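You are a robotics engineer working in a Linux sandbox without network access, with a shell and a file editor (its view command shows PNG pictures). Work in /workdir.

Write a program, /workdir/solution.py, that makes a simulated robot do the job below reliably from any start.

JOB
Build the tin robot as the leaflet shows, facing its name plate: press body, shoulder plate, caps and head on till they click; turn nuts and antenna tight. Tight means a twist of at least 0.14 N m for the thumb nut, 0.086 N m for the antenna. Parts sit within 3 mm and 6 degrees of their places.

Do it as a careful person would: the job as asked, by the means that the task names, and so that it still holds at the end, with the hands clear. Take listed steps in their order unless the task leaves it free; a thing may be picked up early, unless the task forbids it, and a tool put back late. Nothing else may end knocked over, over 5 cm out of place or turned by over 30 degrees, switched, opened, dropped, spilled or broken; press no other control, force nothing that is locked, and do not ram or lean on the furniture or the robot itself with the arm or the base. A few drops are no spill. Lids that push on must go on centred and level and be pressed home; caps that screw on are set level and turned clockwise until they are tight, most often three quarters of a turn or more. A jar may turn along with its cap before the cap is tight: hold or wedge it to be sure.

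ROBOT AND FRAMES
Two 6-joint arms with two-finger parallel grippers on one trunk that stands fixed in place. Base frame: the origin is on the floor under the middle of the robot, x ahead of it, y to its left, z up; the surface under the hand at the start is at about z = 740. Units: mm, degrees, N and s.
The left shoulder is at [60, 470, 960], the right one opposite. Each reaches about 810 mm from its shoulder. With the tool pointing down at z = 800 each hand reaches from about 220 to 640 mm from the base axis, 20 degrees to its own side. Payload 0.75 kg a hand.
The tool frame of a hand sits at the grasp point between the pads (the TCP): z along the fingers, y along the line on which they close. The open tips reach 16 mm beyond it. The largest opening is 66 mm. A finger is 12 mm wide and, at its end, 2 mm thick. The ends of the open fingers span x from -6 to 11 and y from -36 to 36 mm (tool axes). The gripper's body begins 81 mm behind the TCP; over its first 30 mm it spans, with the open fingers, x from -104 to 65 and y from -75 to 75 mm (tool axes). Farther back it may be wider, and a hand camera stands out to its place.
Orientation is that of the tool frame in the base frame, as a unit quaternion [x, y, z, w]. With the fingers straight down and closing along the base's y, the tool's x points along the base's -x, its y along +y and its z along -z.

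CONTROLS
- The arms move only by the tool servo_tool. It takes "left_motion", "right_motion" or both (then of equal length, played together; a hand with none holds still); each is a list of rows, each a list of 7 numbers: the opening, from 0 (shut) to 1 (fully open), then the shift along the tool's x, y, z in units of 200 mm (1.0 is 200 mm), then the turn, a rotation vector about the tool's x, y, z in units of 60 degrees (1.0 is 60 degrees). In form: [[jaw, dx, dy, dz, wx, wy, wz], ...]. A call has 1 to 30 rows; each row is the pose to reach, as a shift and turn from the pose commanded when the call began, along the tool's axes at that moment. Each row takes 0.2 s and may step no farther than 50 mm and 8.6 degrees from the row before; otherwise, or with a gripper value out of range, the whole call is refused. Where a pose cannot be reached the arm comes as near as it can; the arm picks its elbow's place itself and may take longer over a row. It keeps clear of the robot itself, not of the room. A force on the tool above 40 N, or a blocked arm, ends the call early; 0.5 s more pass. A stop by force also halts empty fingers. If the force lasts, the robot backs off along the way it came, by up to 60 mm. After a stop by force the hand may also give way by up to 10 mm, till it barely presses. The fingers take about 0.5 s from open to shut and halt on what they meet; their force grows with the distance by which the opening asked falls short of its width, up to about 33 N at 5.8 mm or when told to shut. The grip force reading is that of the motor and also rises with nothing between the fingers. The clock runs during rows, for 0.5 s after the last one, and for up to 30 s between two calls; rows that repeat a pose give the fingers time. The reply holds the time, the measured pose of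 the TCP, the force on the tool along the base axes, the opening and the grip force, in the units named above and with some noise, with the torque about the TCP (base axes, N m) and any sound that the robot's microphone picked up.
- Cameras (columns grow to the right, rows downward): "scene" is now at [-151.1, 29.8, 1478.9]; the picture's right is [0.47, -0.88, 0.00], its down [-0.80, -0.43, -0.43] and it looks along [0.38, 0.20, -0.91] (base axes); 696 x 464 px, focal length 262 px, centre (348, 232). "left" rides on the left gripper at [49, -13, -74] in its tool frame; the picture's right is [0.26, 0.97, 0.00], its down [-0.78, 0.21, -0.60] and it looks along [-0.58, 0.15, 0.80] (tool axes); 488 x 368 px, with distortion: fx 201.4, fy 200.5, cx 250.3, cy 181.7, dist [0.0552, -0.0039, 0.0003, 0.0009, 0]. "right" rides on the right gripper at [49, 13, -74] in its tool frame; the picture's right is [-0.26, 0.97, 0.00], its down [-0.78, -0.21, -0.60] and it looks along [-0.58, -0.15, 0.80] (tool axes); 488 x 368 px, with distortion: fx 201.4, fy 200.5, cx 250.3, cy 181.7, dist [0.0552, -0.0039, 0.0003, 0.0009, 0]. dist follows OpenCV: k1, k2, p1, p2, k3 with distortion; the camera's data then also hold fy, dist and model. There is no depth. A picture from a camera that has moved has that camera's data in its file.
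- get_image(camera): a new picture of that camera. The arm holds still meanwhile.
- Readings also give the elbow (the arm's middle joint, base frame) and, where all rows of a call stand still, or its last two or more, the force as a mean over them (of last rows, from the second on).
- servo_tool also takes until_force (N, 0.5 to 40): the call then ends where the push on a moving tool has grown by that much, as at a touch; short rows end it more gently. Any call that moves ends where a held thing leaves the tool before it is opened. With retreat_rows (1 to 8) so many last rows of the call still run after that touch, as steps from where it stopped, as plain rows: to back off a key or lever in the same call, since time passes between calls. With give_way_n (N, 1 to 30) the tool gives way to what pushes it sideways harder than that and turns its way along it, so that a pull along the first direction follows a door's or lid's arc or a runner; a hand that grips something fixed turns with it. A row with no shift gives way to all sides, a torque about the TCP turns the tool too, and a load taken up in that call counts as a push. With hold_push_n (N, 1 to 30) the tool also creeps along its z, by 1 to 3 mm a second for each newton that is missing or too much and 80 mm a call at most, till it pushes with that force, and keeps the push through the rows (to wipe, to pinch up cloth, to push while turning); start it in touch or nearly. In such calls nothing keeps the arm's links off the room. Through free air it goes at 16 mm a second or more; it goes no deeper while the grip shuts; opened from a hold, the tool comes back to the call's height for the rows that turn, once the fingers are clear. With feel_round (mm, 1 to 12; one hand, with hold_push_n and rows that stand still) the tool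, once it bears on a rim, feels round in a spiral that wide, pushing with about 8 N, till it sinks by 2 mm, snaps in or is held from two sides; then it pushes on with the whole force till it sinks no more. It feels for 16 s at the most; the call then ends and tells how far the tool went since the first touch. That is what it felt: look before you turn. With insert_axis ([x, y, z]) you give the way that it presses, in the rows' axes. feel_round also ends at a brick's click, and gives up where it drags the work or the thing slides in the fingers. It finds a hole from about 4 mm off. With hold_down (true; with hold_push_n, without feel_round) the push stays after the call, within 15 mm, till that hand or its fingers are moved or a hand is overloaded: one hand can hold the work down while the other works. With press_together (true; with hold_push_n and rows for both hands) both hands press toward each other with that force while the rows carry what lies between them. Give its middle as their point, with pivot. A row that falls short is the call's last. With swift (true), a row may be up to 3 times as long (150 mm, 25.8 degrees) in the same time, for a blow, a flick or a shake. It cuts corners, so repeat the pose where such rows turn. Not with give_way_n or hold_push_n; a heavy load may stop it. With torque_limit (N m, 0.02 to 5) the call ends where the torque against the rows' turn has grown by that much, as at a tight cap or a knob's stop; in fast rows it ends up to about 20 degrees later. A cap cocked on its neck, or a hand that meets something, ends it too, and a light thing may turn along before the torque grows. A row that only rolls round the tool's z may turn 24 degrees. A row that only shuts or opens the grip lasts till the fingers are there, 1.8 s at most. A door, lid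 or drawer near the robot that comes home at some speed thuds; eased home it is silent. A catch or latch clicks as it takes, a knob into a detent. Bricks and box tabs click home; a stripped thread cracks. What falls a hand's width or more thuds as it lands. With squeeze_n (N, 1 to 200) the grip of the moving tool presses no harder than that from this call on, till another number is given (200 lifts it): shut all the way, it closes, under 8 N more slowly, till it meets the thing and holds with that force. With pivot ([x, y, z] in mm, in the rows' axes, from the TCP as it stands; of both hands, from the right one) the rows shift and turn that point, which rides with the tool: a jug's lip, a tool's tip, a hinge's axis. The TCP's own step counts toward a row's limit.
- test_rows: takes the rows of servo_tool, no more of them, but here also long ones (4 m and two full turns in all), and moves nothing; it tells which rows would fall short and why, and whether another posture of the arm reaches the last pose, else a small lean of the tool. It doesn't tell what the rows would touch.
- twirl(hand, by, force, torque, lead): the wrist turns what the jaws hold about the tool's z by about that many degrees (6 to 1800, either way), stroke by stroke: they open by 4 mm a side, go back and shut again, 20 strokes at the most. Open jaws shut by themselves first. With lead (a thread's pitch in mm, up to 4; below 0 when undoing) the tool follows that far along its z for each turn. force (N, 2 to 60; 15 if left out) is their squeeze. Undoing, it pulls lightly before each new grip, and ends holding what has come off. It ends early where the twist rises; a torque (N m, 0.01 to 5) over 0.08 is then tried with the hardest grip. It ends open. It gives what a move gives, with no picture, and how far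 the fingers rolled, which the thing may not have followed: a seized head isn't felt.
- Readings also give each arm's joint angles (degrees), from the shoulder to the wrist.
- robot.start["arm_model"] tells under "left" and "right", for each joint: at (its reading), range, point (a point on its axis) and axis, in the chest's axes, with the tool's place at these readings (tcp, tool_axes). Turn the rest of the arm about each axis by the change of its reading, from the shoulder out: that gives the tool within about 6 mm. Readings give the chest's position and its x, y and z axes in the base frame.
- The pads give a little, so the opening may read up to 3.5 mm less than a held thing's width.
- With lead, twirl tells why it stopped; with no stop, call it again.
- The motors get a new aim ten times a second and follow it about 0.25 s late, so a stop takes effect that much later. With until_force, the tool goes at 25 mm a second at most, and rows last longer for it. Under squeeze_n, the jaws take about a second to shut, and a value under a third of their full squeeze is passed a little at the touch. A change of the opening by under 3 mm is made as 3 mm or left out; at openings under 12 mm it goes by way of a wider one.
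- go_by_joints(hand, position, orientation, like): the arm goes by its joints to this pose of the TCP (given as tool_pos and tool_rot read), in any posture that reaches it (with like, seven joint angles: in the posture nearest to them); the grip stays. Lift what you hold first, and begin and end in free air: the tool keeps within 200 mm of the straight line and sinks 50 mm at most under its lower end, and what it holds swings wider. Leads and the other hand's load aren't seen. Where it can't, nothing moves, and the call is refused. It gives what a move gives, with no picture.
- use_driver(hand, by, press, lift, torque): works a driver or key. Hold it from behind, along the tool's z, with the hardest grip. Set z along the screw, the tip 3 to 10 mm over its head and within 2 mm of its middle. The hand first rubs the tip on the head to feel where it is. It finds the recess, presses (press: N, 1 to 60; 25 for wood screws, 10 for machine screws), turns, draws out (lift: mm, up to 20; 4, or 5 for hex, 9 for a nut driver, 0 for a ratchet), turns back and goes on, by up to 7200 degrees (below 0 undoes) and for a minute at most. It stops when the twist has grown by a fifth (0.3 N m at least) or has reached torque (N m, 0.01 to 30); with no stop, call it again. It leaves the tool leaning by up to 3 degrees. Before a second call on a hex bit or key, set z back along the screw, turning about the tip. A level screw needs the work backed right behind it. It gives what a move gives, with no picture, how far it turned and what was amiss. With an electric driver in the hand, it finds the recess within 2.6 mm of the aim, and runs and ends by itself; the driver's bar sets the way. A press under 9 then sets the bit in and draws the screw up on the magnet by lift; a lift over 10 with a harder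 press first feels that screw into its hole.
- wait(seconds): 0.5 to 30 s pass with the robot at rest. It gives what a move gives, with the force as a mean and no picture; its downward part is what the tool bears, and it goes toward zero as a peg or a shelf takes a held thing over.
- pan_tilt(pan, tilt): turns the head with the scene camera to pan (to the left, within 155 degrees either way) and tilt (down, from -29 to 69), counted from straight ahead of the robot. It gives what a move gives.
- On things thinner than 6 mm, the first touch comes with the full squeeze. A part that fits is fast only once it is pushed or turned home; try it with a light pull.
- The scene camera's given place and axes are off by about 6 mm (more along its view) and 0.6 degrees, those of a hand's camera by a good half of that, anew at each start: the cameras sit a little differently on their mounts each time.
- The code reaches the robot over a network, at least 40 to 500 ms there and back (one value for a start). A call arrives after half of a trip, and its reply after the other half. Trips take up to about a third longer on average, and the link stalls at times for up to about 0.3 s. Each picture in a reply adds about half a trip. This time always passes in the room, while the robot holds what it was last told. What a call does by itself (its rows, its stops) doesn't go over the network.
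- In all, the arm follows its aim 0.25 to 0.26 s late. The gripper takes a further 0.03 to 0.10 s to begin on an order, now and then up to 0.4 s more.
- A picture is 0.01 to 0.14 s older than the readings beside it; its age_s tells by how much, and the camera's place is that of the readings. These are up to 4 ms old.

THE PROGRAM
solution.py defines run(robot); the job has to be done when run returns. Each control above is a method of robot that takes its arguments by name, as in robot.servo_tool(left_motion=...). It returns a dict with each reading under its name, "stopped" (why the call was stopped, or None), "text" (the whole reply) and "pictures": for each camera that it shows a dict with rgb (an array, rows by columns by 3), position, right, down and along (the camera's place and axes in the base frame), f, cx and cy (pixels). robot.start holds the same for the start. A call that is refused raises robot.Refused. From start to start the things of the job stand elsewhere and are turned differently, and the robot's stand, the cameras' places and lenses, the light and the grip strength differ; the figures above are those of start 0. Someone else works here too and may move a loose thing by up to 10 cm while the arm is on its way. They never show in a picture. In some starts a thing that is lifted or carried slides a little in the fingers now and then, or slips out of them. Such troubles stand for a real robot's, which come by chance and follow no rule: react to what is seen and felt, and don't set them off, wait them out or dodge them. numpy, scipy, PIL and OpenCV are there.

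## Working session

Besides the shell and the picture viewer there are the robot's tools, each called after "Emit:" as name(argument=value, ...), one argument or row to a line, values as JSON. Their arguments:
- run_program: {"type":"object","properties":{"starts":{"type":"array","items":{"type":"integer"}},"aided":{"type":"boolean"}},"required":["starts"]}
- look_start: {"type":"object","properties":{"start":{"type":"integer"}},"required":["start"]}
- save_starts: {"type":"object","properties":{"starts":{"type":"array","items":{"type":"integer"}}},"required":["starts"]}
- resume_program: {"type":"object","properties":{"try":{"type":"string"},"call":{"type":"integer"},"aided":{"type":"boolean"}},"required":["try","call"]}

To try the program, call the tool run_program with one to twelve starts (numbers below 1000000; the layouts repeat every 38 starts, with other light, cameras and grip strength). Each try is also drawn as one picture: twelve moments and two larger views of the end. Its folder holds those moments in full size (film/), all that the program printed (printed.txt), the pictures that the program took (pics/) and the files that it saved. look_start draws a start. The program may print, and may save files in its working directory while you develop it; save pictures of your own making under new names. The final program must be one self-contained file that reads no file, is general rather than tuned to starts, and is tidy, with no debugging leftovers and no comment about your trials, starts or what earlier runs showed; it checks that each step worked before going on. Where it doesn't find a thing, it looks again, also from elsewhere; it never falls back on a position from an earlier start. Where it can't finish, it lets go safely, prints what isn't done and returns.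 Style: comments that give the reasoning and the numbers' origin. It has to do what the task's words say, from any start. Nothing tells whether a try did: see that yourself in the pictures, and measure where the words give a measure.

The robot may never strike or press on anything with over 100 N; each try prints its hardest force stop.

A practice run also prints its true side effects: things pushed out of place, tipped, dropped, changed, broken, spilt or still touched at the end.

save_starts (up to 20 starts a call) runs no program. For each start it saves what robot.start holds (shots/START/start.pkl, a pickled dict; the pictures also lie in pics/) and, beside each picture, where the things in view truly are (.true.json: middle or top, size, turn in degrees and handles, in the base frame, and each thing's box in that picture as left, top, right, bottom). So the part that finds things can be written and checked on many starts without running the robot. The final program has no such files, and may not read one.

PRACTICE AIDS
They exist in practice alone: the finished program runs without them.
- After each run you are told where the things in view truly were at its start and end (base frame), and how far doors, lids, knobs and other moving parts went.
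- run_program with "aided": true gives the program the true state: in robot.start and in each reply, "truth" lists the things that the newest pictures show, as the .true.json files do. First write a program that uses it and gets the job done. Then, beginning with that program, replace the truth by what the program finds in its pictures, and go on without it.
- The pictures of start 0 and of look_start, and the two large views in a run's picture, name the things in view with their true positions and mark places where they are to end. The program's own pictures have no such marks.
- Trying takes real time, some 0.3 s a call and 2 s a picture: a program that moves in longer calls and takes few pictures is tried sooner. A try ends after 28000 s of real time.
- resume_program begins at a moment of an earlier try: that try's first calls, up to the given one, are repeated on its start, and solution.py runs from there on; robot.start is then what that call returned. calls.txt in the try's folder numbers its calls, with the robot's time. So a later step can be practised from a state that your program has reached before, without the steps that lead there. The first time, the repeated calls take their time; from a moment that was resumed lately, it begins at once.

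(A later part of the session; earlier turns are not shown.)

```bash
cd /workdir; cat src/e_arm.py src/f_scene.py
```

```text
# ---------------------------------------------------------------------------
# Moving an arm. Targets are true poses of the tool; the commands lead them by
# the joints' sag and friction.
# ---------------------------------------------------------------------------

class Trouble(Exception):
    """A step did not go as meant; the message says what was seen or felt."""


def floats(values):
    return np.asarray(values, float).tolist()


def finger_balls():
    """Balls (x, y, z, radius) that fill the finger on the tool's +y side, with its pad at y = 0."""
    balls = []
    for z in (15.2, 12, 8, 3, -4, -13, -24, -37, -52, -70):
        t = min((16.2 - z) / 71.2, 1)
        inner, outer = 6.8 * t, 1.8 + 29.2 * t
        r = (outer - inner) / 2
        balls += [(x, inner + r, z, r) for x in np.linspace(-1.3 - 24.7 * t + r, 8.6 + 16 * t - r, 3)]
    return np.array(balls)


FINGER_BALLS = finger_balls()
# The rail, the large camera, the small camera and the motors, each about 5 mm over size.
PALM_BALLS = np.array([(x, y, -99, 24) for x in (-16, 16) for y in (-55, -28, 0, 28, 55)]
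                      + [(-80, 0, -112, 36), (-48, 0, -128, 30), (52, -11, -84, 20), (52, 11, -84, 20),
                         (0, 0, -138, 42), (0, 0, -178, 42)], float)


def moved(T, balls):
    return np.c_[apply(T, balls[:, :3]), balls[:, 3]]


class Arm:
    ROW_SHIFT, ROW_TURN = 48.0, 8.2     # Just under what servo_tool allows a row.
    FULL, GIRTH = 66.0, 45.0            # The largest opening, and the radius of the arm's links.
    # Degrees that each joint gives for 1 N m, from the torque that is read against the joints' lag.
    GIVE = np.array([0.3, 0.25, 0.4, 1.0, 1.0, 2.0])

    def __init__(self, robot, side, belief):
        self.robot, self.side, self.belief = robot, side, belief
        self.linkage = Linkage(robot.start, side)
        self.tool = belief.add(TrueTool(self.linkage), TrueTool.SPREAD)
        self.take(robot.start)
        self.picture = Picture(robot.start['pictures'][side])
        self.told_mount = inv(self.linkage.tool(self.q)) @ self.picture.read
        self.mount = belief.add(Guess(self.told_mount), [2.5, 2.5, 3.5, 0.3, 0.3, 0.3])
        self.jaw, self.held, self.other = self.FULL, None, None
        self.bias = np.zeros(6)
        self.lose_aim()

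    @property
    def q(self):
        return self.tool.q

    @property
    def T(self):
        return self.tool.link()[0]

    def refine(self, q, read):
        """The joints are read to 0.1 degree, nearly 1 mm at the hand; the tool's pose tells them ten times finer."""
        T, slopes = self.linkage.slopes(q)
        q = q + np.linalg.solve(slopes.T @ slopes + 0.1 * np.eye(6), slopes.T @ to_step(inv(T) @ read))
        if self.q is not None:
            keep = np.r_[np.ones(18), np.full(6, math.exp(-np.abs(q - self.q).sum() / 150 - 0.002))]
            self.tool.value = self.tool.value * keep
            self.belief.loosen(self.tool, TrueTool.SPREAD * np.sqrt(1 - keep ** 2), keep)
        self.tool.q = q

    def take(self, reply):
        """Takes over the readings of a reply."""
        own = {key[len(self.side) + 1:]: value for key, value in reply.items() if key.startswith(self.side + '_')}
        self.refine(np.delete(own['joint angles'], 2), pose(own['tool_pos'], Rotation.from_quat(own['tool_rot']).as_matrix()))
        self.opening, self.grip_force = own['opening'], own['gripper_force']
        self.force = np.array(own.get('mean force', own['contact_force']), float)

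    def call(self, control, **arguments):
        try:
            reply = getattr(self.robot, control)(**arguments)
        except self.robot.Refused as refusal:
            raise Trouble('%s was refused: %s' % (control, refusal))
        self.take(reply)
        self.other.take(reply)
        self.text = reply['text']
        self.stopped = reply['stopped'] or next((key for key in reply if 'out of reach' in key), None)

    def shoot(self):
        self.picture = Picture(self.robot.get_image(camera=self.side)['pictures'][self.side], self.picture.table_tint)
        self.refine(self.q, self.picture.read @ inv(self.told_mount))
        return self.picture

    def balls(self, q=None, opening=None):
        """Balls that fill the arm; those of the fingers come first."""
        q = self.q if q is None else q
        T, _, points = self.linkage.frames(q + self.tool.value[:6])
        finger = FINGER_BALLS + [0, (self.opening if opening is None else opening) / 2, 0, 0]
        links = np.r_[np.linspace(points[3], points[2], 7), np.linspace(points[2], points[1], 5)[1:3]]
        return np.r_[moved(self.tool.at(q)[0], np.r_[finger, finger * [1, -1, 1, 1], PALM_BALLS]),
                     np.c_[links, np.full(len(links), self.GIRTH)]]

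    def posture(self, T, near=None, spare=4.0):
        """The readings for a true pose, or None. The wrist stays bent one way, clear of its dead point,
        and the elbow keeps 16 degrees of bend; `spare` degrees are left to the joints' limits."""
        found = [q for q in self.tool.readings(T, spare) if q[4] > 4 + 2 * spare and abs(q[3]) < 110
                 and q[2] - self.linkage.kink > 8 + 2 * spare]
        return found[0] if found and (near is None or np.abs(found[0] - near).max() < 60) else None

    def line(self, poses, step, near):
        """Readings along straight lines through true poses, `step` mm apart."""
        path = [near]
        for A, B in zip([poses[0]] + poses, poses):
            span = to_step(inv(A) @ B)
            n = math.ceil(max(np.linalg.norm(span[:3]) / step, np.linalg.norm(span[3:]) / min(6, 1 + step / 3), 1))
            for k in range(1, n + 1):
                path.append(self.posture(blend(A, B, k / n), path[-1], 0.5))
                if path[-1] is None:
                    raise Trouble('a straight move is out of reach of the %s arm' % self.side)
        return path[1:]

    def command(self, q, lean):
        """The command that brings the joints to rest at q, when they come from the sides that `lean` tells."""
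        sag, drag = self.linkage.sag_and_drag(q)
        return q - sag + lean * drag - self.bias

    def lose_aim(self):
        """After a call that set its own course, the command is taken to be where the arm would rest."""
        self.lean, self.sure = np.zeros(6), False
        self.aim = self.command(self.q, self.lean)

    def regain_aim(self):
        """Rows count from the last command, which a move by the joints makes known again. In free air only."""
        T = self.linkage.tool(self.aim)
        self.call('go_by_joints', hand=self.side, position=floats(T[:3, 3]), like=floats(np.insert(self.aim, 2, 0)),
                  orientation=floats(Rotation.from_matrix(T[:3, :3]).as_quat()))
        self.sure = not self.stopped

    def split(self, aims):
        """Puts in as many commands as it takes to keep each step within the limits of a row."""
        out, last = [], self.aim
        for aim in aims:
            n = 1
            while True:
                between = np.linspace(last, aim, n + 1)
                poses = [self.linkage.tool(q) for q in between]
                steps = np.array([to_step(inv(A) @ B) for A, B in zip(poses, poses[1:])])
                excess = max(np.linalg.norm(steps[:, :3], axis=1).max() / self.ROW_SHIFT,
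                             np.linalg.norm(steps[:, 3:], axis=1).max() / self.ROW_TURN)
                if excess <= 1:
                    break
                n = max(n + 1, int(n * excess))
            out += list(between[1:])
            last = aim
        return out

    def play(self, aims, jaw=None, **options):
        """Sends rows through these commands, with the opening in mm. Any early end is a Trouble."""
        self.jaw = self.jaw if jaw is None else min(jaw, self.FULL)
        aims = self.split(aims)
        while aims:
            start = inv(self.linkage.tool(self.aim))
            steps = np.array([to_step(start @ self.linkage.tool(aim)) for aim in aims[:30]])
            # A rotation vector wraps round at 180 degrees, so a call ends before that.
            steps = steps[np.logical_and.accumulate(np.linalg.norm(steps[:, 3:], axis=1) < 170)]
            rows = np.c_[np.full(len(steps), self.jaw / self.FULL), steps / np.repeat([200, 60], 3)]
            self.call('servo_tool', **{self.side + '_motion': floats(rows)}, **options)
            self.aim, aims = aims[len(rows) - 1], aims[len(rows):]
            note_joints(self)
            if self.stopped:
                self.lose_aim()
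                raise Trouble('the %s arm was stopped: %s' % (self.side, self.stopped))

    def lead(self, path, last):
        """The commands that draw the joints along a path of readings; a joint that hardly moves keeps its lean."""
        aims = []
        for q in path:
            moving = np.abs(q - last) > 0.15
            self.lean, last = np.where(moving, np.sign(q - last), self.lean), np.where(moving, q, last)
            aims.append(self.command(q, self.lean))
        return aims

    def glide(self, *poses, step=20.0, jaw=None):
        """Moves along straight lines."""
        self.play(self.lead(self.line([self.T, *poses], step, self.q)[1:], self.q), jaw)

    def land(self, start, end, step, jaw=None, free=True):
        """Moves from `start` to `end` so that it arrives within a millimetre.

        A joint stops anywhere within its band of friction, unless it is drawn there from a known side.
        So every joint is first wound back beyond that band. A landing in free air also teaches the bias."""
        path = self.line([start, end], step, self.q)
        travel = path[-1] - path[0]
        self.lean = np.where(np.abs(travel) > [0.5, 0.1, 0.1, 0.5, 0.5, 0.5], np.sign(travel), [1, 1, 1, 1, 0, 1])
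        back = self.command(path[0], -self.lean) - self.lean * np.maximum(0.3 - 0.3 * np.abs(travel), 0)
        self.play([back, back] + [self.command(q, self.lean) for q in path[1:]], jaw)
        if free and self.sure:
            self.bias += 0.3 * np.clip(self.q - path[-1], -0.4, 0.4)

    def bend(self, force):
        """What to add to the command for the tool to push with this force (N, base axes) and in no other way."""
        T, axes, points = self.linkage.frames(self.q)
        return self.GIVE * (np.cross(axes, T[:3, 3] - points) @ force) / 1000

    def grip(self, jaw, **options):
        self.play([self.aim], jaw, **options)


# ---------------------------------------------------------------------------
# What the program knows of the table, and how the arms move over it.
# ---------------------------------------------------------------------------

def downward(point, yaw=0.0, pitch=0.0):
    """A tool pointing down with its camera behind it as it faces `yaw`; `pitch` swings the fingers ahead."""
    return shift(*point) @ turn(Z, yaw) @ turn(Y, 180 - pitch)


def raised(T, height):
    return shift(0, 0, height) @ T


class Part:
    """A thing on the table, in a hand or in its place; its chain leads from the base frame to it."""

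    def __init__(self, kind):
        self.kind, self.shape = kind, SHAPES[kind]
        self.guess, self.chain = None, []
        self.host = None        # The part or arm that it rides on.
        self.built = False

    @property
    def T(self):
        return follow(self.chain)[0]

    @property
    def centre(self):
        return apply(self.T, self.shape.centre)


class Scene:
    def __init__(self, robot):
        self.robot, self.belief, self.parts = robot, Belief(), []
        self.left, self.right = self.arms = [Arm(robot, side, self.belief) for side in ('left', 'right')]
        self.left.other, self.right.other = self.right, self.left
        self.fixtures = []      # The poses and shapes of what is only in the way.
        self.table = None       # The outline of the table's top, as far as it was seen.
        for arm in self.arms:
            self.belief.fit(self.fingers(arm, arm, 1.0), (14, 8, 4, 2))

    def put(self, part, host, T, spread, about=None):
        """Gives the part a new guess: T in the frame of its host, which is a part, an arm or None for the table.

        The spread counts along the host's axes, and its turns are about the part's middle or the point `about`."""
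        self.belief.drop(part.guess)
        before = [] if host is None else [host.tool] if isinstance(host, Arm) else host.chain
        middle = shift(*(apply(T, part.shape.centre) if about is None else about))
        part.guess = self.belief.add(Guess(middle), spread)
        part.host, part.chain = host, [*before, part.guess, inv(middle) @ T]
        for arm in self.arms:
            arm.held = part if arm is host else None if arm.held is part else arm.held
        if part not in self.parts:
            self.parts.append(part)
        for rider in self.parts:
            if rider.host is part:
                rider.chain = part.chain + rider.chain[-2:]

    def lay(self, part, T, slack=3.0, spin=4.0):
        self.put(part, None, T, [slack, slack, 0.15, 0.1, 0.1, spin])

    def forget(self, part):
        self.belief.drop(part.guess)
        self.parts.remove(part)
        for arm in self.arms:
            arm.held = None if arm.held is part else arm.held

    # Looking.

    def fingers(self, viewer, arm, weight=0.0):
        chain = [Back(viewer.mount)] + ([] if arm is viewer else [Back(viewer.tool), arm.tool])
        return [Sighting(viewer.picture, FINGERS[s], chain + [shift(0, s * arm.opening / 2, 0)], weight) for s in BOTH]

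    def sightings(self, viewer, wanted):
        """The wanted parts as the viewer's last picture should show them, followed by all that may hide them."""
        eye = [Back(viewer.mount), Back(viewer.tool)]
        found = [Sighting(viewer.picture, part.shape, eye + part.chain) for part in wanted]
        found += [Sighting(viewer.picture, part.shape, eye + part.chain, 0.0) for part in self.parts if part not in wanted]
        found += [Sighting(viewer.picture, PALM, eye + [viewer.other.tool], 0.0)]
        return found + self.fingers(viewer, viewer) + self.fingers(viewer, viewer.other)

    def snap(self, viewer, parts, reach):
        """Shifts the guesses so that the parts cover the right colours, up to `reach` pixels away."""
        sightings = self.sightings(viewer, parts)
        offset, _ = best_shift(sightings, reach)
        first = sightings[0]
        chain = first.chain + [shift(*first.shape.centre)]
        T, cov = follow(chain)[0], self.belief.cov
        ray = viewer.picture.rays(viewer.picture.project(T[:3, 3]) + offset)[0]
        self.belief.pin(chain, pose(ray * np.linalg.norm(T[:3, 3]), T), [1.5, 1.5, 1.5, 99, 99, 99])
        self.belief.cov = cov

    def fit(self, viewers, parts, reaches=(6, 3, 2), search=0):
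        """Fits the parts to the viewers' last pictures. Returns the share of each part's edges that was found.

        A part that isn't found must not bend the calibration, so the fit is then made again without it."""
        saved = self.belief.save()
        if search:
            self.snap(viewers[0], parts, search)
        views = [self.sightings(viewer, parts) for viewer in viewers]
        jump = self.belief.fit([s for view in views for s in view], reaches)
        seen = {part: sum(view[k].seen for view in views) for k, part in enumerate(parts)}
        found = {part: sum(view[k].seen * view[k].support for view in views) / max(seen[part], 8)
                 for k, part in enumerate(parts)}
        note_fit(self, viewers, views, parts, found, seen, jump)
        good = [part for part in parts if found[part] > FOUND or seen[part] < 8]
        if len(good) < len(parts):
            self.belief.restore(saved)
            if good:
                self.belief.fit([s for viewer in viewers for s in self.sightings(viewer, good)], reaches)
        return found

    def look(self, viewers, parts, **how):
        for viewer in viewers:
            viewer.shoot()
        return self.fit(viewers, parts, **how)

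    def aimed(self, arm, point, axes, distance, spot=(0, -0.2)):
        """The tool's pose with these axes that has the point in view just beyond the fingertips."""
        return pose(point - axes[:3, :3] @ apply(arm.mount.value, unit([*spot, 1]) * distance), axes)

    # Keeping clear.

    def obstacles(self, skip=()):
        return [(part.T, part.shape) for part in self.parts
                if part not in skip and not isinstance(part.host, Arm)] + self.fixtures

    def load(self, arm):
        """The balls of what the arm holds, in the tool's axes."""
        return moved(inv(arm.T) @ arm.held.T, arm.held.shape.balls) if arm.held else np.zeros((0, 4))

    def gaps(self, arm, balls, obstacles, others=None):
        """How far each ball is from the table, the obstacles, the arm's own foot and the other arm (up to 30 mm)."""
        P, r = balls[:, :3], balls[:, 3]
        gaps = np.minimum(P[:, 2] - TABLE_Z - r, 30)
        for T, shape in obstacles:
            gaps = np.minimum(gaps, shape.gaps(apply(inv(T), P), r))
        foot = np.linalg.norm(P[:, :2] - arm.linkage.shoulder[:2], axis=1) - r - 110
        gaps = np.minimum(gaps, np.where(r < Arm.GIRTH, np.maximum(foot, P[:, 2] - r - arm.linkage.shoulder[2] - 50), 30))
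        if others is None:
            others = np.r_[arm.other.balls(), moved(arm.other.T, self.load(arm.other))]
        if len(others):
            # The robot refuses moves that bring its arms within some 20 mm of each other.
            gaps = np.minimum(gaps, (cdist(P, others[:, :3]) - others[:, 3]).min(1) - r - 20)
        return gaps

    def free(self, arm, corners, obstacles):
        """Whether a path of readings keeps 15 mm clear of everything, or as clear as its ends allow."""
        path = [corners[0]]
        for a, b in zip(corners, corners[1:]):
            path += list(np.linspace(a, b, 2 + int((np.abs(b - a) * [10, 10, 7, 4, 4, 2]).sum() / 14))[1:])
        load, opening = self.load(arm), max(arm.opening, arm.jaw)
        balls = np.array([np.r_[arm.balls(q, opening), moved(arm.tool.at(q)[0], load)] for q in path])
        gaps = self.gaps(arm, balls.reshape(-1, 4), obstacles).reshape(len(path), -1)
        wanted = np.full(gaps.shape, 15.0)
        for end in (0, -1):
            away = np.linalg.norm(balls[..., :3] - balls[end, :, :3], axis=2)
            wanted = np.minimum(wanted, gaps[end].min() - 1.5 + 0.12 * away)
        return (gaps >= wanted).all()

    def above(self, arm, q, height, pull):
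        """The readings with the tool lifted to a height and drawn in, and drawn in more where it can't reach."""
        T = arm.tool.at(q)[0]
        inward = unit((arm.linkage.shoulder - T[:3, 3]) * [1, 1, 0])
        for more in range(0, 200, 15):
            found = arm.posture(shift(*(inward * (pull + more) + Z * max(height - T[2, 3], 0))) @ T, q, 1.0)
            if found is not None:
                return found
        return q

    def route(self, arm, goal):
        """The lowest free path: a part that slips has the least way to fall."""
        obstacles = self.obstacles()
        for height, pull in [(0, 0)] + [(h, p) for p in (0, 100, 200) for h in (815, 860, 910, 970, 1040, 1120)]:
            corners = [arm.q, self.above(arm, arm.q, height, pull), self.above(arm, goal, height, pull), goal]
            if self.free(arm, corners, obstacles):
                return corners[1:]
        return None

    def travel(self, arm, goal, jaw=None):
        """Takes the arm through free air to these readings; the other arm makes way if need be."""
        if not arm.sure:
            arm.regain_aim()
        corners = self.route(arm, goal)
        if corners is None and not self.parked(arm.other):
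            self.park(arm.other)
            corners = self.route(arm, goal)
        if corners is None:
            raise Trouble('no free way was found for the %s arm' % arm.side)
        aims, last = [], arm.q
        for q in corners:
            if np.abs(q - last).max() > 0.2 or q is goal:
                # The arm follows 0.25 s late; a repeated row keeps it from cutting the corner.
                aims += arm.lead([q], last) * (1 if q is goal else 2)
                last = q
        arm.play(aims, jaw)

    def rest_posture(self, arm):
        """High up and on the arm's own side, with the wrist rolled as it is."""
        inward = -np.sign(arm.linkage.shoulder[1])
        return np.array([arm.linkage.sign * inward * 10, -12, 100, 0, 85, arm.q[5]])

    def parked(self, arm):
        return np.abs(arm.q - self.rest_posture(arm)).max() < 4

    def park(self, arm):
        if not self.parked(arm):
            goal = self.rest_posture(arm)
            if self.route(arm, goal) is None:
                raise Trouble('the %s arm has no free way out' % arm.side)
            self.travel(arm, goal)

    def watch(self, viewer, point, subjects, worker_postures=()):
        """Brings the viewer's camera to where it sees the most of the subjects from the side, clear of the other arm."""
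        worker, obstacles = viewer.other, self.obstacles()
        others = np.concatenate([worker.balls(q) for q in [worker.q, *worker_postures]]
                                + [moved(worker.T, self.load(worker))])
        facing = heading(point - viewer.linkage.shoulder)
        sightings = [s for s in self.sightings(viewer, subjects) if s.chain[1:2] and isinstance(s.chain[1], Back)]
        places = [follow(s.chain[2:])[0] for s in sightings]
        own, options = self.fingers(viewer, viewer), []
        for yaw in facing + np.arange(-75, 76, 15):
            for pitch in (45, 30, 15, 60):
                for distance in (190, 215, 240, 280):
                    T = self.aimed(viewer, point, downward(point, yaw, pitch), distance)
                    q = viewer.posture(T)
                    if q is None or self.gaps(viewer, viewer.balls(q), obstacles, others).min() < 12:
                        continue
                    for s, place in zip(sightings, places):
                        s.chain = [inv(T @ viewer.mount.value) @ place]
                    lay_out(sightings + own, 5)
                    merit = np.sqrt([s.weights.sum() for s in sightings[:len(subjects)]]).prod() ** (1 / len(subjects))
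                    options.append((merit * (1 - np.abs(q - viewer.q).sum() / 3000), q))
                    break
        for _, q in sorted(options, key=lambda option: -option[0])[:4]:
            if self.route(viewer, q) is not None:
                self.travel(viewer, q, Arm.FULL)
                return True
        return False
```

```bash
cd /workdir; cat src/h_handle.py
```

```text
# ---------------------------------------------------------------------------
# Picking parts up and setting them down, till the left hand holds one as it is to go on.
# ---------------------------------------------------------------------------

PAD = np.array([3.0, 0.0, 12.2])    # The middle of the pads in the tool's axes, 4 mm from the fingertips.
STEEPEST = 56                       # With more lean than this, the cameras come down to the table.


class Grip:
    """Two faces to take a part by. A grip that isn't `final` only serves to move or turn the part."""

    def __init__(self, centre, axis, width, final=True, room=22.0, pad=PAD):
        self.centre, self.axis, self.width, self.final, self.pad = np.array(centre, float), axis, width, final, pad
        self.gape = min(width + room, Arm.FULL)


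ON_AXIS = PAD * [0, 1, 1]           # What is to be twirled has to sit on the wrist's axis.
GRIPS = {
    'stand': [Grip((s * 22, 6, 38), X, 5.6) for s in BOTH],
    'foot': [Grip((0, 0, 9), Y, 56.4), Grip((0, 0, 9), X, 31.4, False)],
    'leg': [Grip((0, 0, 36), X, 24)],
    'hip': [Grip((0, 0, 9.3), Y, 45.1, room=12)],
    'nut': [Grip((0, 0, 7), X, 19.4, pad=ON_AXIS)],
    # The body lies on its only side that is narrow enough for the fingers, so it is turned by a side wall.
    'body': [Grip((0, 0, 62), Y, 56)] + [Grip((s * 38.4, -11, 62), X, 3.2, False, 18) for s in BOTH],
    'motor': [Grip((0, 0, 30), X, 35.2), Grip((0, 0, 30), Y, 25.3), Grip((0, 0, 17), X, 35.2, False),
              Grip((0, 0, 17), Y, 25.3, False)],
    'key': [Grip((0, 0, 4), Y, 3.8)],
    'panel': [Grip((0, 0, 30), Y, 3.8)],
    'shoulder': [Grip((0, 0, 26), Y, 11.8), Grip((0, 0, 26), X, 11.8)],
    'arm': [Grip((0, 0, 8.5), X, 20.8)],
    'cap': [Grip((0, 0, 6.5), X, 21)],
    'ring': [Grip((0, 0, 6), X, 29.8)],
    'head': [Grip((0, 0, 28), Y, 41.6), Grip((0, 0, 20.3), X, 53.8, False)],
    'crown': [Grip((0, 0, 6), X, 31.4)],
    'antenna': [Grip((0, 0, 7), X, 16, pad=ON_AXIS)],
}
RACKED = ('key', 'panel')
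# After how many degrees about its z a part looks the same again; ROUND parts are tried in steps of 15.
ROUND = 15
REPEAT = {'stand': 360, 'leg': ROUND, 'nut': ROUND, 'cap': ROUND, 'ring': ROUND, 'crown': ROUND, 'antenna': ROUND,
          'hip': 180, 'shoulder': 180}


class Grasp:
    """A grip with a direction for the hand; H is the tool's pose in the part's frame.

    The hand is spun about the part's z, skewed off the faces, and tilted about the line that it shuts on."""

    def __init__(self, grip, spin, tilt, skew=0):
        self.grip, self.spin, self.tilt, self.skew = grip, spin, tilt, skew
        self.across = turn(Z, spin)[:3, :3] @ grip.axis
        axes = np.c_[np.cross(self.across, -Z), self.across, -Z]
        self.H = pose(grip.centre, axes) @ turn(X, skew) @ turn(Y, tilt) @ shift(*-grip.pad)


@cache
def grasps(kind):
    spins = range(0, 360, ROUND if REPEAT.get(kind) == ROUND or kind == 'stand' else 180)
    # What stands in the rack can't be turned, but has some play in its slot; a skew gives 20 mm more reach.
    skews = (0, -6, 6) if kind in RACKED else (0,)
    return [Grasp(grip, spin, tilt, skew) for grip in GRIPS[kind] for spin in spins for tilt in range(-170, 181, 10)
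            for skew in skews]


def resting(shape, up):
    """The pose of a shape on the table, with its direction `up` upward and its middle over the origin."""
    R = turn(np.cross(up, Z) if abs(up[2]) < 0.9999 else X, angle_between(up, Z))
    # The outlines of standing parts begin just above their bottoms, where the edges are bevelled.
    bottom = 0 if up[2] > 0.999 and shape.low[2] >= 0 else apply(R, shape.vertices)[:, 2].min()
    return shift(*-apply(R, shape.centre)[:2], TABLE_Z - bottom) @ R


class Handler(Scene):
    BACK = 45.0     # The hand looks from this far before a grasp, and leaves by as much.

    def tool_for(self, P, grasp):
        """The tool's pose for a grasp, lifted where a fingertip would come within 1.3 mm of the table."""
        T = P @ grasp.H
        lowest = apply(T, [(x, y * grasp.grip.width / 2, 16.2) for x in (-1.3, 8.6) for y in BOTH])[:, 2].min()
        return raised(T, np.clip(TABLE_Z + 1.3 - lowest, 0, 3))

    def room(self, arm, part, P, grasp, obstacles):
        """The readings for a grasp of the part at P, and the least gap on the way in; None if it can't be done."""
        T = self.tool_for(P, grasp)
        q = arm.posture(T)
        if q is None:
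            return None
        way = [q] + [arm.posture(U, q, 2.0) for U in (T @ shift(0, 0, -20), T @ shift(0, 0, -self.BACK), raised(T, 30))]
        if any(p is None for p in way):
            return None
        gape = grasp.grip.gape
        balls = np.concatenate([arm.balls(p, gape) for p in way[:3]])
        if balls[:, 2].min() < TABLE_Z + 1.5 or part.shape.gaps(apply(inv(P), balls[:, :3]), balls[:, 3]).min() < -0.3:
            return None
        # The fingertips may come close to the table; for this test they are lifted off it.
        balls[:, 2] = np.maximum(balls[:, 2], np.where(balls[:, 3] < 5, TABLE_Z + 12, 0))
        gap = self.gaps(arm, balls, obstacles, ()).min()
        return (q, gap) if gap > 2.5 else None

    def holds(self, arm, part, P, obstacles, options):
        """Yields those of the grasps that the arm can take the part by, with their costs; upright and near ones first."""
        if not options:
            return
        tools = P @ np.array([g.H for g in options])
        wrists = tools[:, :3, 3] - tools[:, :3, 2] * arm.linkage.hand - arm.linkage.shoulder
        lean, span = np.degrees(np.arccos(np.clip(-tools[:, 2, 2], -1, 1))), np.linalg.norm(wrists, axis=1)
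        # The camera is best on the shoulder's side of the hand, where the wrist's roll is in its middle.
        roll = np.abs(wrap(np.degrees(np.arctan2(-tools[:, 1, 0], -tools[:, 0, 0]) - np.arctan2(wrists[:, 1], wrists[:, 0]))))
        costs = lean + 0.1 * roll + 0.3 * np.maximum(span - 560, 0) + 0.2 * np.maximum(300 - span, 0)
        costs += [6 * abs(grasp.skew) for grasp in options]
        for k in np.argsort(costs):
            if lean[k] < STEEPEST and span[k] < 605 and abs(tools[k, 2, 1]) < 0.2:
                found = self.room(arm, part, P, options[k], obstacles)
                if found:
                    yield costs[k] + 3 * max(10 - found[1], 0), options[k]

    def best_holds(self, arm, part, obstacles, options, count=8):
        return sorted(islice(self.holds(arm, part, part.T, obstacles, options), count), key=lambda hold: hold[0])

    def spots(self, part, arm, obstacles):
        """Free places on the table for the part: near it, and well within the left arm's reach."""
        grid = np.stack(np.meshgrid(np.arange(200, 720, 15.0), np.arange(-600, 850, 15.0)), -1).reshape(-1, 2)
        radius = np.linalg.norm(np.sort(part.shape.high - part.shape.low)[1:]) / 2
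        grid = grid[(grid @ self.table[:, :2].T + self.table[:, 2]).max(1) < -min(radius, 35) - 20]
        P, gaps = np.c_[grid, np.full(len(grid), TABLE_Z + 10)], np.full(len(grid), 30.0)
        for T, shape in obstacles:
            gaps = np.minimum(gaps, shape.gaps(apply(inv(T), P), np.full(len(P), radius)))
        reach, own = (np.linalg.norm(grid - a.linkage.shoulder[:2], axis=1) for a in (self.left, arm))
        costs = (0.15 * np.linalg.norm(grid - part.centre[:2], axis=1) - 2 * gaps + np.maximum(reach - 520, 0)
                 + 0.5 * np.maximum(320 - reach, 0) + 0.3 * np.maximum(own - 560, 0))
        chosen = []
        for k in np.argsort(costs):
            if gaps[k] > 10 and own[k] < 720 and all(np.linalg.norm(grid[k] - spot) > 35 for spot in chosen):
                chosen.append(grid[k])
                if len(chosen) == 30:
                    break
        return chosen

    def places(self, arm, part, grasp, up, spot, obstacles):
        """Yields the poses in which the arm can set the part down from this grasp, with `up` upward."""
        if grasp.H[:3, 2] @ up > -math.cos(STEEPEST * RAD):
            return
        options = []
        for yaw in range(0, 360, 20):
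            P = shift(*spot) @ turn(Z, yaw) @ resting(part.shape, up)
            T = P @ grasp.H
            if np.linalg.norm(T[:3, 3] - T[:3, 2] * arm.linkage.hand - arm.linkage.shoulder) < 605:
                q = arm.posture(T)
                if q is not None:
                    options.append((abs(q[3]) + 0.3 * abs(q[5]) + 2 * max(45 - q[2], 0) + max(30 - q[4], 0), yaw, P))
        for _, _, P in sorted(options)[:10]:
            found = self.room(arm, part, P, grasp, obstacles)
            if found and found[1] > 6:
                yield P

    def next_move(self, part, finals, keep_out=()):
        """The arm and the grasp for the part's next move, and where to set it down (None: it stays in the hand).

        `finals` are the grasps that the part can go on with. With `keep_out`, it only has to leave those shapes."""
        obstacles = self.obstacles([part, part.host])
        if not keep_out:
            for _, grasp in self.best_holds(self.left, part, obstacles, finals):
                return self.left, grasp, None
        up, later, every = part.T[2, :3], self.obstacles([part]) + list(keep_out), grasps(part.kind)
        righting = [grasp for grasp in every if grasp.H[2, 2] < -math.cos(STEEPEST * RAD)]

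        def can(arms, P, options):
            return any(next(self.holds(arm, part, P, later, options), None) for arm in arms)

        def nearer(P):
            reach, was = (np.linalg.norm((T[:3, 3] - self.left.linkage.shoulder)[:2]) for T in (P, part.T))
            return up[2] < 0.9 or bool(keep_out) or reach < was - 40 or can([self.left], P, every[::7]) and not can([self.left], part.T, every)

        # In the order of how much a move gains: which grasps serve, which way is up then, and what must hold there.
        aims = [(righting, lambda grasp: Z, lambda P: can([self.left], P, finals)), (righting, lambda grasp: Z, nearer)]
        if up[2] < -0.5:
            aims.append((every, lambda grasp: unit(-grasp.H[:3, 2] * [1, 1, 0]), lambda P: True))
        if up[2] < 0.9:
            aims.append((every, lambda grasp: up, lambda P: can(self.arms, P, righting)))
        for options, upward, serves in aims:
            picks = [(cost, arm, grasp) for arm in self.arms for cost, grasp in self.best_holds(arm, part, obstacles, options)]
            # A hand that leans reaches farther, so such grasps are tried too, after the best.
            picks += [(cost + 100, arm, grasp) for arm in self.arms for cost, grasp in
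                      self.best_holds(arm, part, obstacles, [g for g in options if abs(g.tilt) >= 30], 4)]
            spots = {arm: self.spots(part, arm, later) for arm in {pick[1] for pick in picks}}
            for first, last in ((0, 4), (4, 30)):
                for _, arm, grasp in sorted(picks, key=lambda pick: pick[0]):
                    for spot in spots[arm][first:last]:
                        tries = 1 if REPEAT.get(part.kind) == ROUND and upward(grasp) is Z else 5
                        for P in islice(self.places(arm, part, grasp, upward(grasp), spot, later), tries):
                            if serves(P):
                                return arm, grasp, P
        raise Trouble('no hand can get at the %s' % part.kind)

    def sight(self, arm, part, search):
        """Measures a loose part from where the hand is."""
        self.belief.loosen(part.guess, [1, 1, 0, 0, 0, 1.5] if part.host is None else np.full(6, 0.3))
        together = [part] + [part.host] * (part.host is not None)
        if self.look([arm], together, reaches=(8, 4, 2), search=search)[part] < FOUND + 0.1:
            self.seek(arm, part)

    def close_on(self, arm, part, grasp):
        """Grips the part. Returns False, with the hand still empty, if the part isn't where it was."""
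        planned, grip = part.T, grasp.grip
        self.travel(arm, arm.posture(self.tool_for(planned, grasp) @ shift(0, 0, -self.BACK), None, 0.5), Arm.FULL)
        for search in (24, 0, 0):
            before = part.T
            self.sight(arm, part, search)
            T = self.tool_for(part.T, grasp)
            if (np.linalg.norm(part.centre - apply(planned, part.shape.centre)) > 25
                    or not self.room(arm, part, part.T, grasp, self.obstacles([part, part.host]))):
                return False
            change = to_step(inv(before) @ part.T)
            if np.linalg.norm(change[:3]) < 3 and np.linalg.norm(change[3:]) < 6:
                break
            arm.glide(T @ shift(0, 0, -35))
        arm.land(T @ shift(0, 0, -30), T, 5, grip.gape)
        miss = to_step(inv(T) @ arm.T)
        note('  grasp miss', miss, arm.force, arm.bias)
        if miss[2] < -4:
            arm.glide(T @ shift(0, 0, -self.BACK))
            raise Trouble('the fingers met something on the way to the %s' % part.kind)
        arm.grip(0)
        # The pads give, so the opening reads up to 3.5 mm under the width.
        if not max(grip.width - 5, 0.3) < arm.opening < grip.width + 1.5:
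            width = arm.opening
            arm.grip(grip.gape)
            arm.glide(arm.T @ shift(0, 0, -self.BACK))
            raise Trouble('the fingers shut to %.1f mm on the %s' % (width, part.kind))
        return True

    def pick(self, arm, part, grasp):
        if not self.close_on(arm, part, grasp):
            return False
        # The shutting fingers centre the part and square it up.
        held, grip = inv(arm.T) @ part.T, grasp.grip
        middle, across = apply(held, grip.centre), held[:3, :3] @ grasp.across
        held = shift(middle[0], 0, middle[2]) @ turn(np.cross(across, Y), angle_between(across, Y)) @ shift(*-middle) @ held
        self.put(part, arm, held, [1.2, 0.3, 0.8, 1.5, 2, 1], grip.pad)
        arm.grasp = grasp
        arm.glide(raised(arm.T, 30), step=10)
        self.gauge([arm], part)
        return True

    def gauge(self, viewers, part, beside=()):
        """Measures how the part sits in the hand, where it may have slid or swung about the pads."""
        arm = part.host
        if arm.opening < max(arm.grasp.grip.width - 6, 0.3):
            raise Trouble('the %s has left the fingers' % part.kind)
        for viewer in viewers:
            viewer.shoot()
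        self.belief.loosen(part.guess, [0.6, 0.1, 0.6, 0.5, 1, 0.3])
        start, results = self.belief.save(), []
        slides = [(0, 0, 0)] + [(x, z, a) for a in (0, -12, 12) for x, z in ((0, 4), (4, 2), (-4, 2), (0, 8), (0, -4))]
        for x, z, angle in slides:
            self.belief.restore(start)
            if results:
                self.belief.loosen(part.guess, [2, 0.5, 2, 2, 6, 2])
                part.guess.move([x, 0, z, 0, angle, 0])
            results.append((self.fit(viewers, [part, *beside], (8, 4, 2))[part], self.belief.save()))
            if results[-1][0] > 0.62:
                break
        found, best = max(results, key=lambda result: result[0] + 0.05 * (result is results[0]))
        self.belief.restore(best)
        note('  in hand', to_step(arm.grasp.H @ inv(arm.T) @ part.T), arm.opening)
        if found < FOUND:
            raise Trouble('the %s is not seen in the fingers' % part.kind)

    def let_go(self, arm, gape, back):
        arm.grip(gape)
        arm.glide(arm.T @ shift(0, 0, -back), step=12)

    def set_down(self, arm, P):
        part = arm.held
        start = arm.posture(raised(P @ inv(part.T) @ arm.T, 25), None, 0.5)
        if start is None:
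            raise Trouble('the %s can not be set down as it is held' % part.kind)
        self.travel(arm, start)
        self.gauge([arm], part)
        T = P @ inv(part.T) @ arm.T
        # It is aimed 1 mm into the table, so that the part surely stands before the fingers open.
        arm.land(raised(T, 15), raised(T, -1), 3, free=False)
        note('  set down miss', to_step(inv(T) @ arm.T), arm.force)
        self.lay(part, shift(*((part.centre - apply(P, part.shape.centre)) * [1, 1, 0])) @ P, 2, 3)
        self.let_go(arm, arm.grasp.grip.gape, self.BACK)

    def fetch(self, part, finals, keep_out=()):
        """Moves the part till the left hand holds it by a final grasp, or till it has left the shapes `keep_out`."""
        for _ in range(8):
            arm, grasp, place = self.next_move(part, finals, keep_out)
            note('move', part.kind, arm.side, grasp.grip.centre, grasp.spin, grasp.tilt, part.centre, place is not None and place[:3, 3])
            if self.pick(arm, part, grasp):
                if place is None:
                    return
                self.set_down(arm, place)
                if keep_out:
                    return
        raise Trouble('the %s could not be brought to hand' % part.kind)
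```

```bash
cd /workdir; cat src/i_build.py
```

```text
# ---------------------------------------------------------------------------
# Building: the left hand puts each part on while the right hand's camera watches from the side.
# ---------------------------------------------------------------------------

class Step:
    """One part's place in its host's frame. It goes in along `way`; `gates` are the distances
    from its place at which a hole has to meet a pin."""

    def __init__(self, kind, host, seat, gates, finish=None, way=-Z, torque=0.0):
        self.kind, self.host, self.seat, self.gates = kind, host, shift(*seat), gates
        self.finish, self.way, self.torque = finish, way, torque
        self.part = None


# The leaflet's order. The places follow from the parts' sizes: each rests on the one before.
STEPS = (
    [('foot', 'stand', (s * 22, -5.6, 15), (85, 9)) for s in BOTH]
    + [('leg', 'stand', (s * 22, 6, 31), (69,)) for s in BOTH]
    + [('hip', 'stand', (0, 6, 77), (23,))]
    + [('nut', 'stand', (s * 22, 6, 88), (12,), 'screw', -Z, 0.14) for s in BOTH]
    + [('body', 'hip', (0, 0, 4.3), (6.7,), 'press'),
       ('motor', 'body', (0, 3.6, 29), (43,)),
       ('key', 'body', (62, 3.6, 47.5), (33,), None, -X),
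       ('panel', 'body', (0, -22, 34), (38,)),
       ('shoulder', 'body', (0, 0, 65.8), (6.2,), 'press')]
    + [('arm', 'shoulder', (s * 51, 0, 11.8), (23.6, 15.8)) for s in BOTH]
    + [('cap', 'shoulder', (s * 51, 0, 27.6), (7.8,), 'press') for s in BOTH]
    + [('ring', 'shoulder', (0, 0, 11.8), (21, 9.3)),
       ('head', 'shoulder', (0, 0, 21.8), (11,), 'press'),
       ('crown', 'head', (0, 0, 37), (17.8,)),
       ('antenna', 'head', (0, 0, 47), (7.8,), 'screw', -Z, 0.086)])


class Builder(Handler):
    HOVER = 7.0

    def built(self, kind):
        return next(part for part in self.parts if part.kind == kind and part.built)

    def loose(self):
        return [part for part in self.parts if part.host is None and not part.built and part.kind != 'rack']

    def corridor(self, start, end):
        """The room that the stand sweeps, turning as it may, with 10 mm to spare; and the hand's room at its end."""
        sweep = Shape(rod(186, 0, 100, BLACK))
        return [(shift(*point, TABLE_Z), sweep) for point in np.linspace(start, end, 2 + int(np.linalg.norm(end - start) / 40))]

    def within(self, part, shapes):
        balls = moved(part.T, part.shape.balls)
        return any(shape.gaps(apply(inv(T), balls[:, :3]), balls[:, 3]).min() < 0 for T, shape in shapes)

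    def choose_site(self):
        """Where to build. Twirling needs an upright hand, which reaches 560 mm at the antenna's height."""
        here = self.built('stand').T[:2, 3]
        grid = np.stack(np.meshgrid(np.arange(280, 600, 10.0), np.arange(-50, 350, 10.0)), -1).reshape(-1, 2)
        grid = np.r_[[here], grid]
        left, right = (np.linalg.norm(grid - arm.linkage.shoulder[:2], axis=1) for arm in self.arms)
        length = np.linalg.norm(grid - here, axis=1)
        costs = (0.02 * np.maximum(left - 460, 0) + 0.02 * np.maximum(right - 780, 0) + 0.003 * length + (length > 0)
                 + 100 * ((left > 515) | (left < 340) | (right > 860)))
        # The right hand passes its parts over at the table's front edge, midway between the arms: that has to stay free.
        front = -self.table[np.argmin(self.table[:, 0]), 2] / self.table[:, 0].min()
        costs += 0.06 * np.maximum(220 - np.linalg.norm(grid - [max(front + 60, 300), 0], axis=1), 0)
        costs += 100 * ((grid @ self.table[:, :2].T + self.table[:, 2]).max(1) > -90) * (length > 0)
        way = here + np.linspace(0, 1, 12)[:, None, None] * (grid - here)
        for part in self.parts:
            if part.host is None and not part.built:
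                gaps = cdist(way.reshape(-1, 2), apply(part.T, part.shape.balls[:, :3])[:, :2]).min(1).reshape(12, -1)
                costs += (20 if part.kind == 'rack' else 1) * (gaps.min(0) < 100) * (length > 0)
                costs += (2 if part.kind == 'rack' else 0.3) * ramp(gaps[-1], 170, 100)
        for T, shape in self.fixtures:
            P = apply(inv(T), np.c_[grid, np.full(len(grid), TABLE_Z + 10)])
            costs += 0.2 * (30 - shape.gaps(P, np.full(len(P), 150.0)))
        return grid[np.argmin(costs)]

    def drag_stand(self, site):
        """The stand outweighs the hand's payload, so it is slid by the foot of its leading rod."""
        arm, stand = self.left, self.built('stand')
        way = np.r_[site - stand.T[:2, 3], 0]
        ahead = max(GRIPS['stand'], key=lambda grip: stand.T[:3, :3] @ grip.centre @ way)

        others = self.obstacles([stand])
        holds = self.holds(arm, stand, stand.T, others, [g for g in grasps('stand') if g.grip is ahead])
        grasp = next((g for _, g in holds if self.room(arm, stand, shift(*way) @ stand.T, g, others)), None)
        if grasp is None:
            raise Trouble('the left hand can not get at the stand')
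        if self.close_on(arm, stand, grasp):
            start = arm.T
            arm.glide(shift(*way) @ start, step=10)
            self.lay(stand, shift(*((arm.T - start)[:3, 3] * [1, 1, 0])) @ stand.T, 8, 20)
            self.let_go(arm, 30, self.BACK)
            self.survey_stand()

    def survey_stand(self):
        """Views of the stand from several sides place it, and teach both arms their true poses near it."""
        stand = self.built('stand')
        for arm in self.arms:
            facing = heading(stand.centre - arm.linkage.shoulder)
            views = [(0, 10, 260), (-70, 0, 210), (70, 0, 210), (0, 0, 170)] if arm is self.left else [(0, 35, 260), (-45, 45, 230), (45, 45, 230)]
            for yaw, pitch, distance in views:
                q = arm.posture(self.aimed(arm, stand.centre, downward(stand.centre, facing + yaw, pitch), distance))
                if q is not None and self.gaps(arm, arm.balls(q), self.obstacles(), ()).min() > 15:
                    self.travel(arm, q, Arm.FULL)
                    self.sight(arm, stand, 24)
            self.park(arm)

    def prepare_site(self):
        stand = self.built('stand')
        for _ in range(4):
            site = self.choose_site()
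            note('site', site, stand.T[:2, 3])
            if np.linalg.norm(site - stand.T[:2, 3]) < 25:
                return
            corridor = self.corridor(stand.T[:2, 3], site)
            for part in self.loose():
                if self.within(part, corridor):
                    self.fetch(part, [g for g in grasps(part.kind) if g.grip.final and not g.tilt], corridor)
            self.drag_stand(site)

    def goal(self, step, distance=0.0, spin=0.0):
        """The pose that the step's part is to have, this far before its place."""
        return self.built(step.host).T @ shift(*(-step.way * distance)) @ step.seat @ turn(Z, spin)

    def stroke(self, step, H, grip, spin):
        """How good it is to put the part on with the tool at H in its frame; None if it can't be done."""
        arm, way = self.left, []
        for distance in (step.gates[0] + 20, step.gates[0], step.gates[0] / 2, 0):
            way.append(arm.posture(self.goal(step, distance, spin) @ H, way[-1] if way else None, 3.0))
            if way[-1] is None:
                return None
        balls = np.concatenate([arm.balls(q, grip.width + 6) for q in way])
        gap = self.gaps(arm, balls, self.obstacles([step.part]), ()).min()
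        if gap < 0.3:
            return None
        # The other camera sees most when it looks between the fingers; a twirl needs the wrist's roll both ways.
        side = (self.goal(step, 0, spin) @ H)[:3, 0] @ unit((self.goal(step)[:3, 3] - self.right.linkage.shoulder) * [1, 1, 0])
        return 2 * min(gap, 8) + 8 * abs(side) - abs(way[0][5]) / (6 if step.finish == 'screw' else 20), way[0]

    def best_spin(self, step, H, grip):
        options = [(self.stroke(step, H, grip, spin), spin) for spin in range(0, 360, REPEAT.get(step.kind, 360))]
        return max(((found[0], spin) for found, spin in options if found), default=(0, None))[1]

    def final_grasps(self, step):
        @cache
        def serves(grip, spin, tilt):
            return self.best_spin(step, Grasp(grip, spin, tilt).H, grip) is not None

        steepest = 30 if step.kind in RACKED else 0
        return [g for g in grasps(step.kind) if g.grip.final and abs(g.tilt) <= steepest
                and serves(g.grip, g.spin % REPEAT.get(step.kind, 360), g.tilt)]

    def tool_at(self, step, distance, offset=np.zeros(6)):
        """The tool's pose that holds the part this far before its place, off by a small step in the host's axes."""
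        goal = self.goal(step, distance)
        return goal @ from_step(offset) @ turn(Z, step.spin) @ inv(step.part.T) @ self.left.T

    def whereabouts(self, step):
        """How far the part is before its place, and its step from the line that it should go along."""
        error = to_step(inv(self.goal(step)) @ step.part.T @ turn(Z, -step.spin))
        distance = -error[:3] @ step.way
        error[:3] += distance * step.way
        return distance, error

    def push(self, step):
        return -self.left.force @ self.goal(step)[:3, :3] @ step.way

    def neighbours(self, step):
        """What is measured along with the step's part: its host first."""
        host = self.built(step.host)
        return [host] + [part for part in self.parts if part.built and part is not host and part is not step.part
                         and np.linalg.norm(part.centre - self.goal(step)[:3, 3]) < part.shape.radius + 45]

    def line_up(self, step, viewers, distance):
        """Holds the part still, this far before its place, and measures it and the host with both cameras."""
        arm = self.left
        for _ in range(3):
            self.gauge(viewers, step.part, self.neighbours(step))
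            now, error = self.whereabouts(step)
            note('  lined up', now, error, np.sqrt(np.diag(self.belief.doubt([Back(link) for link in self.built(step.host).chain[::-1]] + step.part.chain))))
            if np.linalg.norm(error[:3]) < 2.5 and np.linalg.norm(error[3:]) < 2 and abs(now - distance) < 4:
                return
            arm.land(self.tool_at(step, distance + 8), self.tool_at(step, distance), 2)

    def enter(self, step, gate, viewers):
        """Pecks till the hole has met its pin. A peck that is blocked stays at the gate and presses with some 9 N."""
        arm = self.left
        across = np.array([axis for axis in np.eye(3) if not axis @ step.way])
        for k in range(30):
            # The pecks spread over a sunflower pattern, to 1.6 mm and as many degrees.
            radius = 0.3 * math.sqrt(max(k - 2, 0))
            aim = np.r_[radius * np.array([math.cos(2.4 * k), math.sin(2.4 * k)]) @ across, step.way * radius * math.sin(1.7 * k)]
            offset = aim + self.lead
            arm.land(self.tool_at(step, gate + 5, offset), self.tool_at(step, gate - 4.2, offset), 1.6, free=False)
            distance, error = self.whereabouts(step)
            note('  peck', k, 'depth %.1f push %.1f' % (gate - distance, self.push(step)), error, aim[:3], self.lead[:3])
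            if distance < gate - 2.3:
                return
            self.lead[:3] -= 0.5 * np.clip(error[:3] - aim[:3], -1.5, 1.5)
            if k % 5 == 4:
                arm.glide(self.tool_at(step, gate + 4, self.lead), step=4)
                self.gauge(viewers, step.part, self.neighbours(step))
        raise Trouble('the %s does not go in' % step.kind)

    def slide(self, step, distance):
        arm = self.left
        arm.glide(self.tool_at(step, distance, self.lead), step=4)
        note('  slid', distance, *self.whereabouts(step), self.push(step))

    def approach(self, step):
        """Brings the held part before its first gate, and the right camera beside it."""
        arm, part = self.left, step.part
        H = inv(part.T) @ arm.T
        step.spin = self.best_spin(step, H, arm.grasp.grip)
        if step.spin is None:
            raise Trouble('the %s can not go on as it is held' % part.kind)
        gate = step.gates[0]
        self.travel(arm, self.stroke(step, H, arm.grasp.grip, step.spin)[1])
        self.gauge([arm], part, self.neighbours(step))
        arm.land(self.tool_at(step, gate + 16), self.tool_at(step, gate + self.HOVER), 2)
        postures = [arm.posture(self.tool_at(step, d), None, 0.5) for d in (gate / 2, 0, gate + 25)]
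        point = apply(self.goal(step, 0.7 * gate), part.shape.centre * [1, 1, 0])
        watched = self.watch(self.right, point, [part, self.built(step.host)], [q for q in postures if q is not None])
        return [arm] + [self.right] * watched

    def put_on(self, step):
        arm, part = self.left, step.part
        viewers = self.approach(step)
        self.line_up(step, viewers, step.gates[0] + self.HOVER)
        self.lead = np.zeros(6)
        for gate in step.gates:
            if self.whereabouts(step)[0] > gate + 8:
                self.slide(step, gate + 4)
            self.enter(step, gate, viewers)
        self.slide(step, -1.5)
        return viewers

    def leave(self, step, viewers):
        arm, part = self.left, step.part
        self.put(part, self.built(step.host), step.seat @ turn(Z, step.spin), [0.7, 0.7, 1.5, 0.7, 0.7, 1.5])
        part.built = True
        self.let_go(arm, arm.grasp.grip.width + 10, max(step.gates[0] - 20, 0) + 35)
        self.belief.loosen(self.built('stand').guess, [0.5, 0.5, 0, 0, 0, 0.4])
        found = self.look(viewers, [part] + self.neighbours(step))
        note('placed', part.kind, found[part], *self.whereabouts(step))
```

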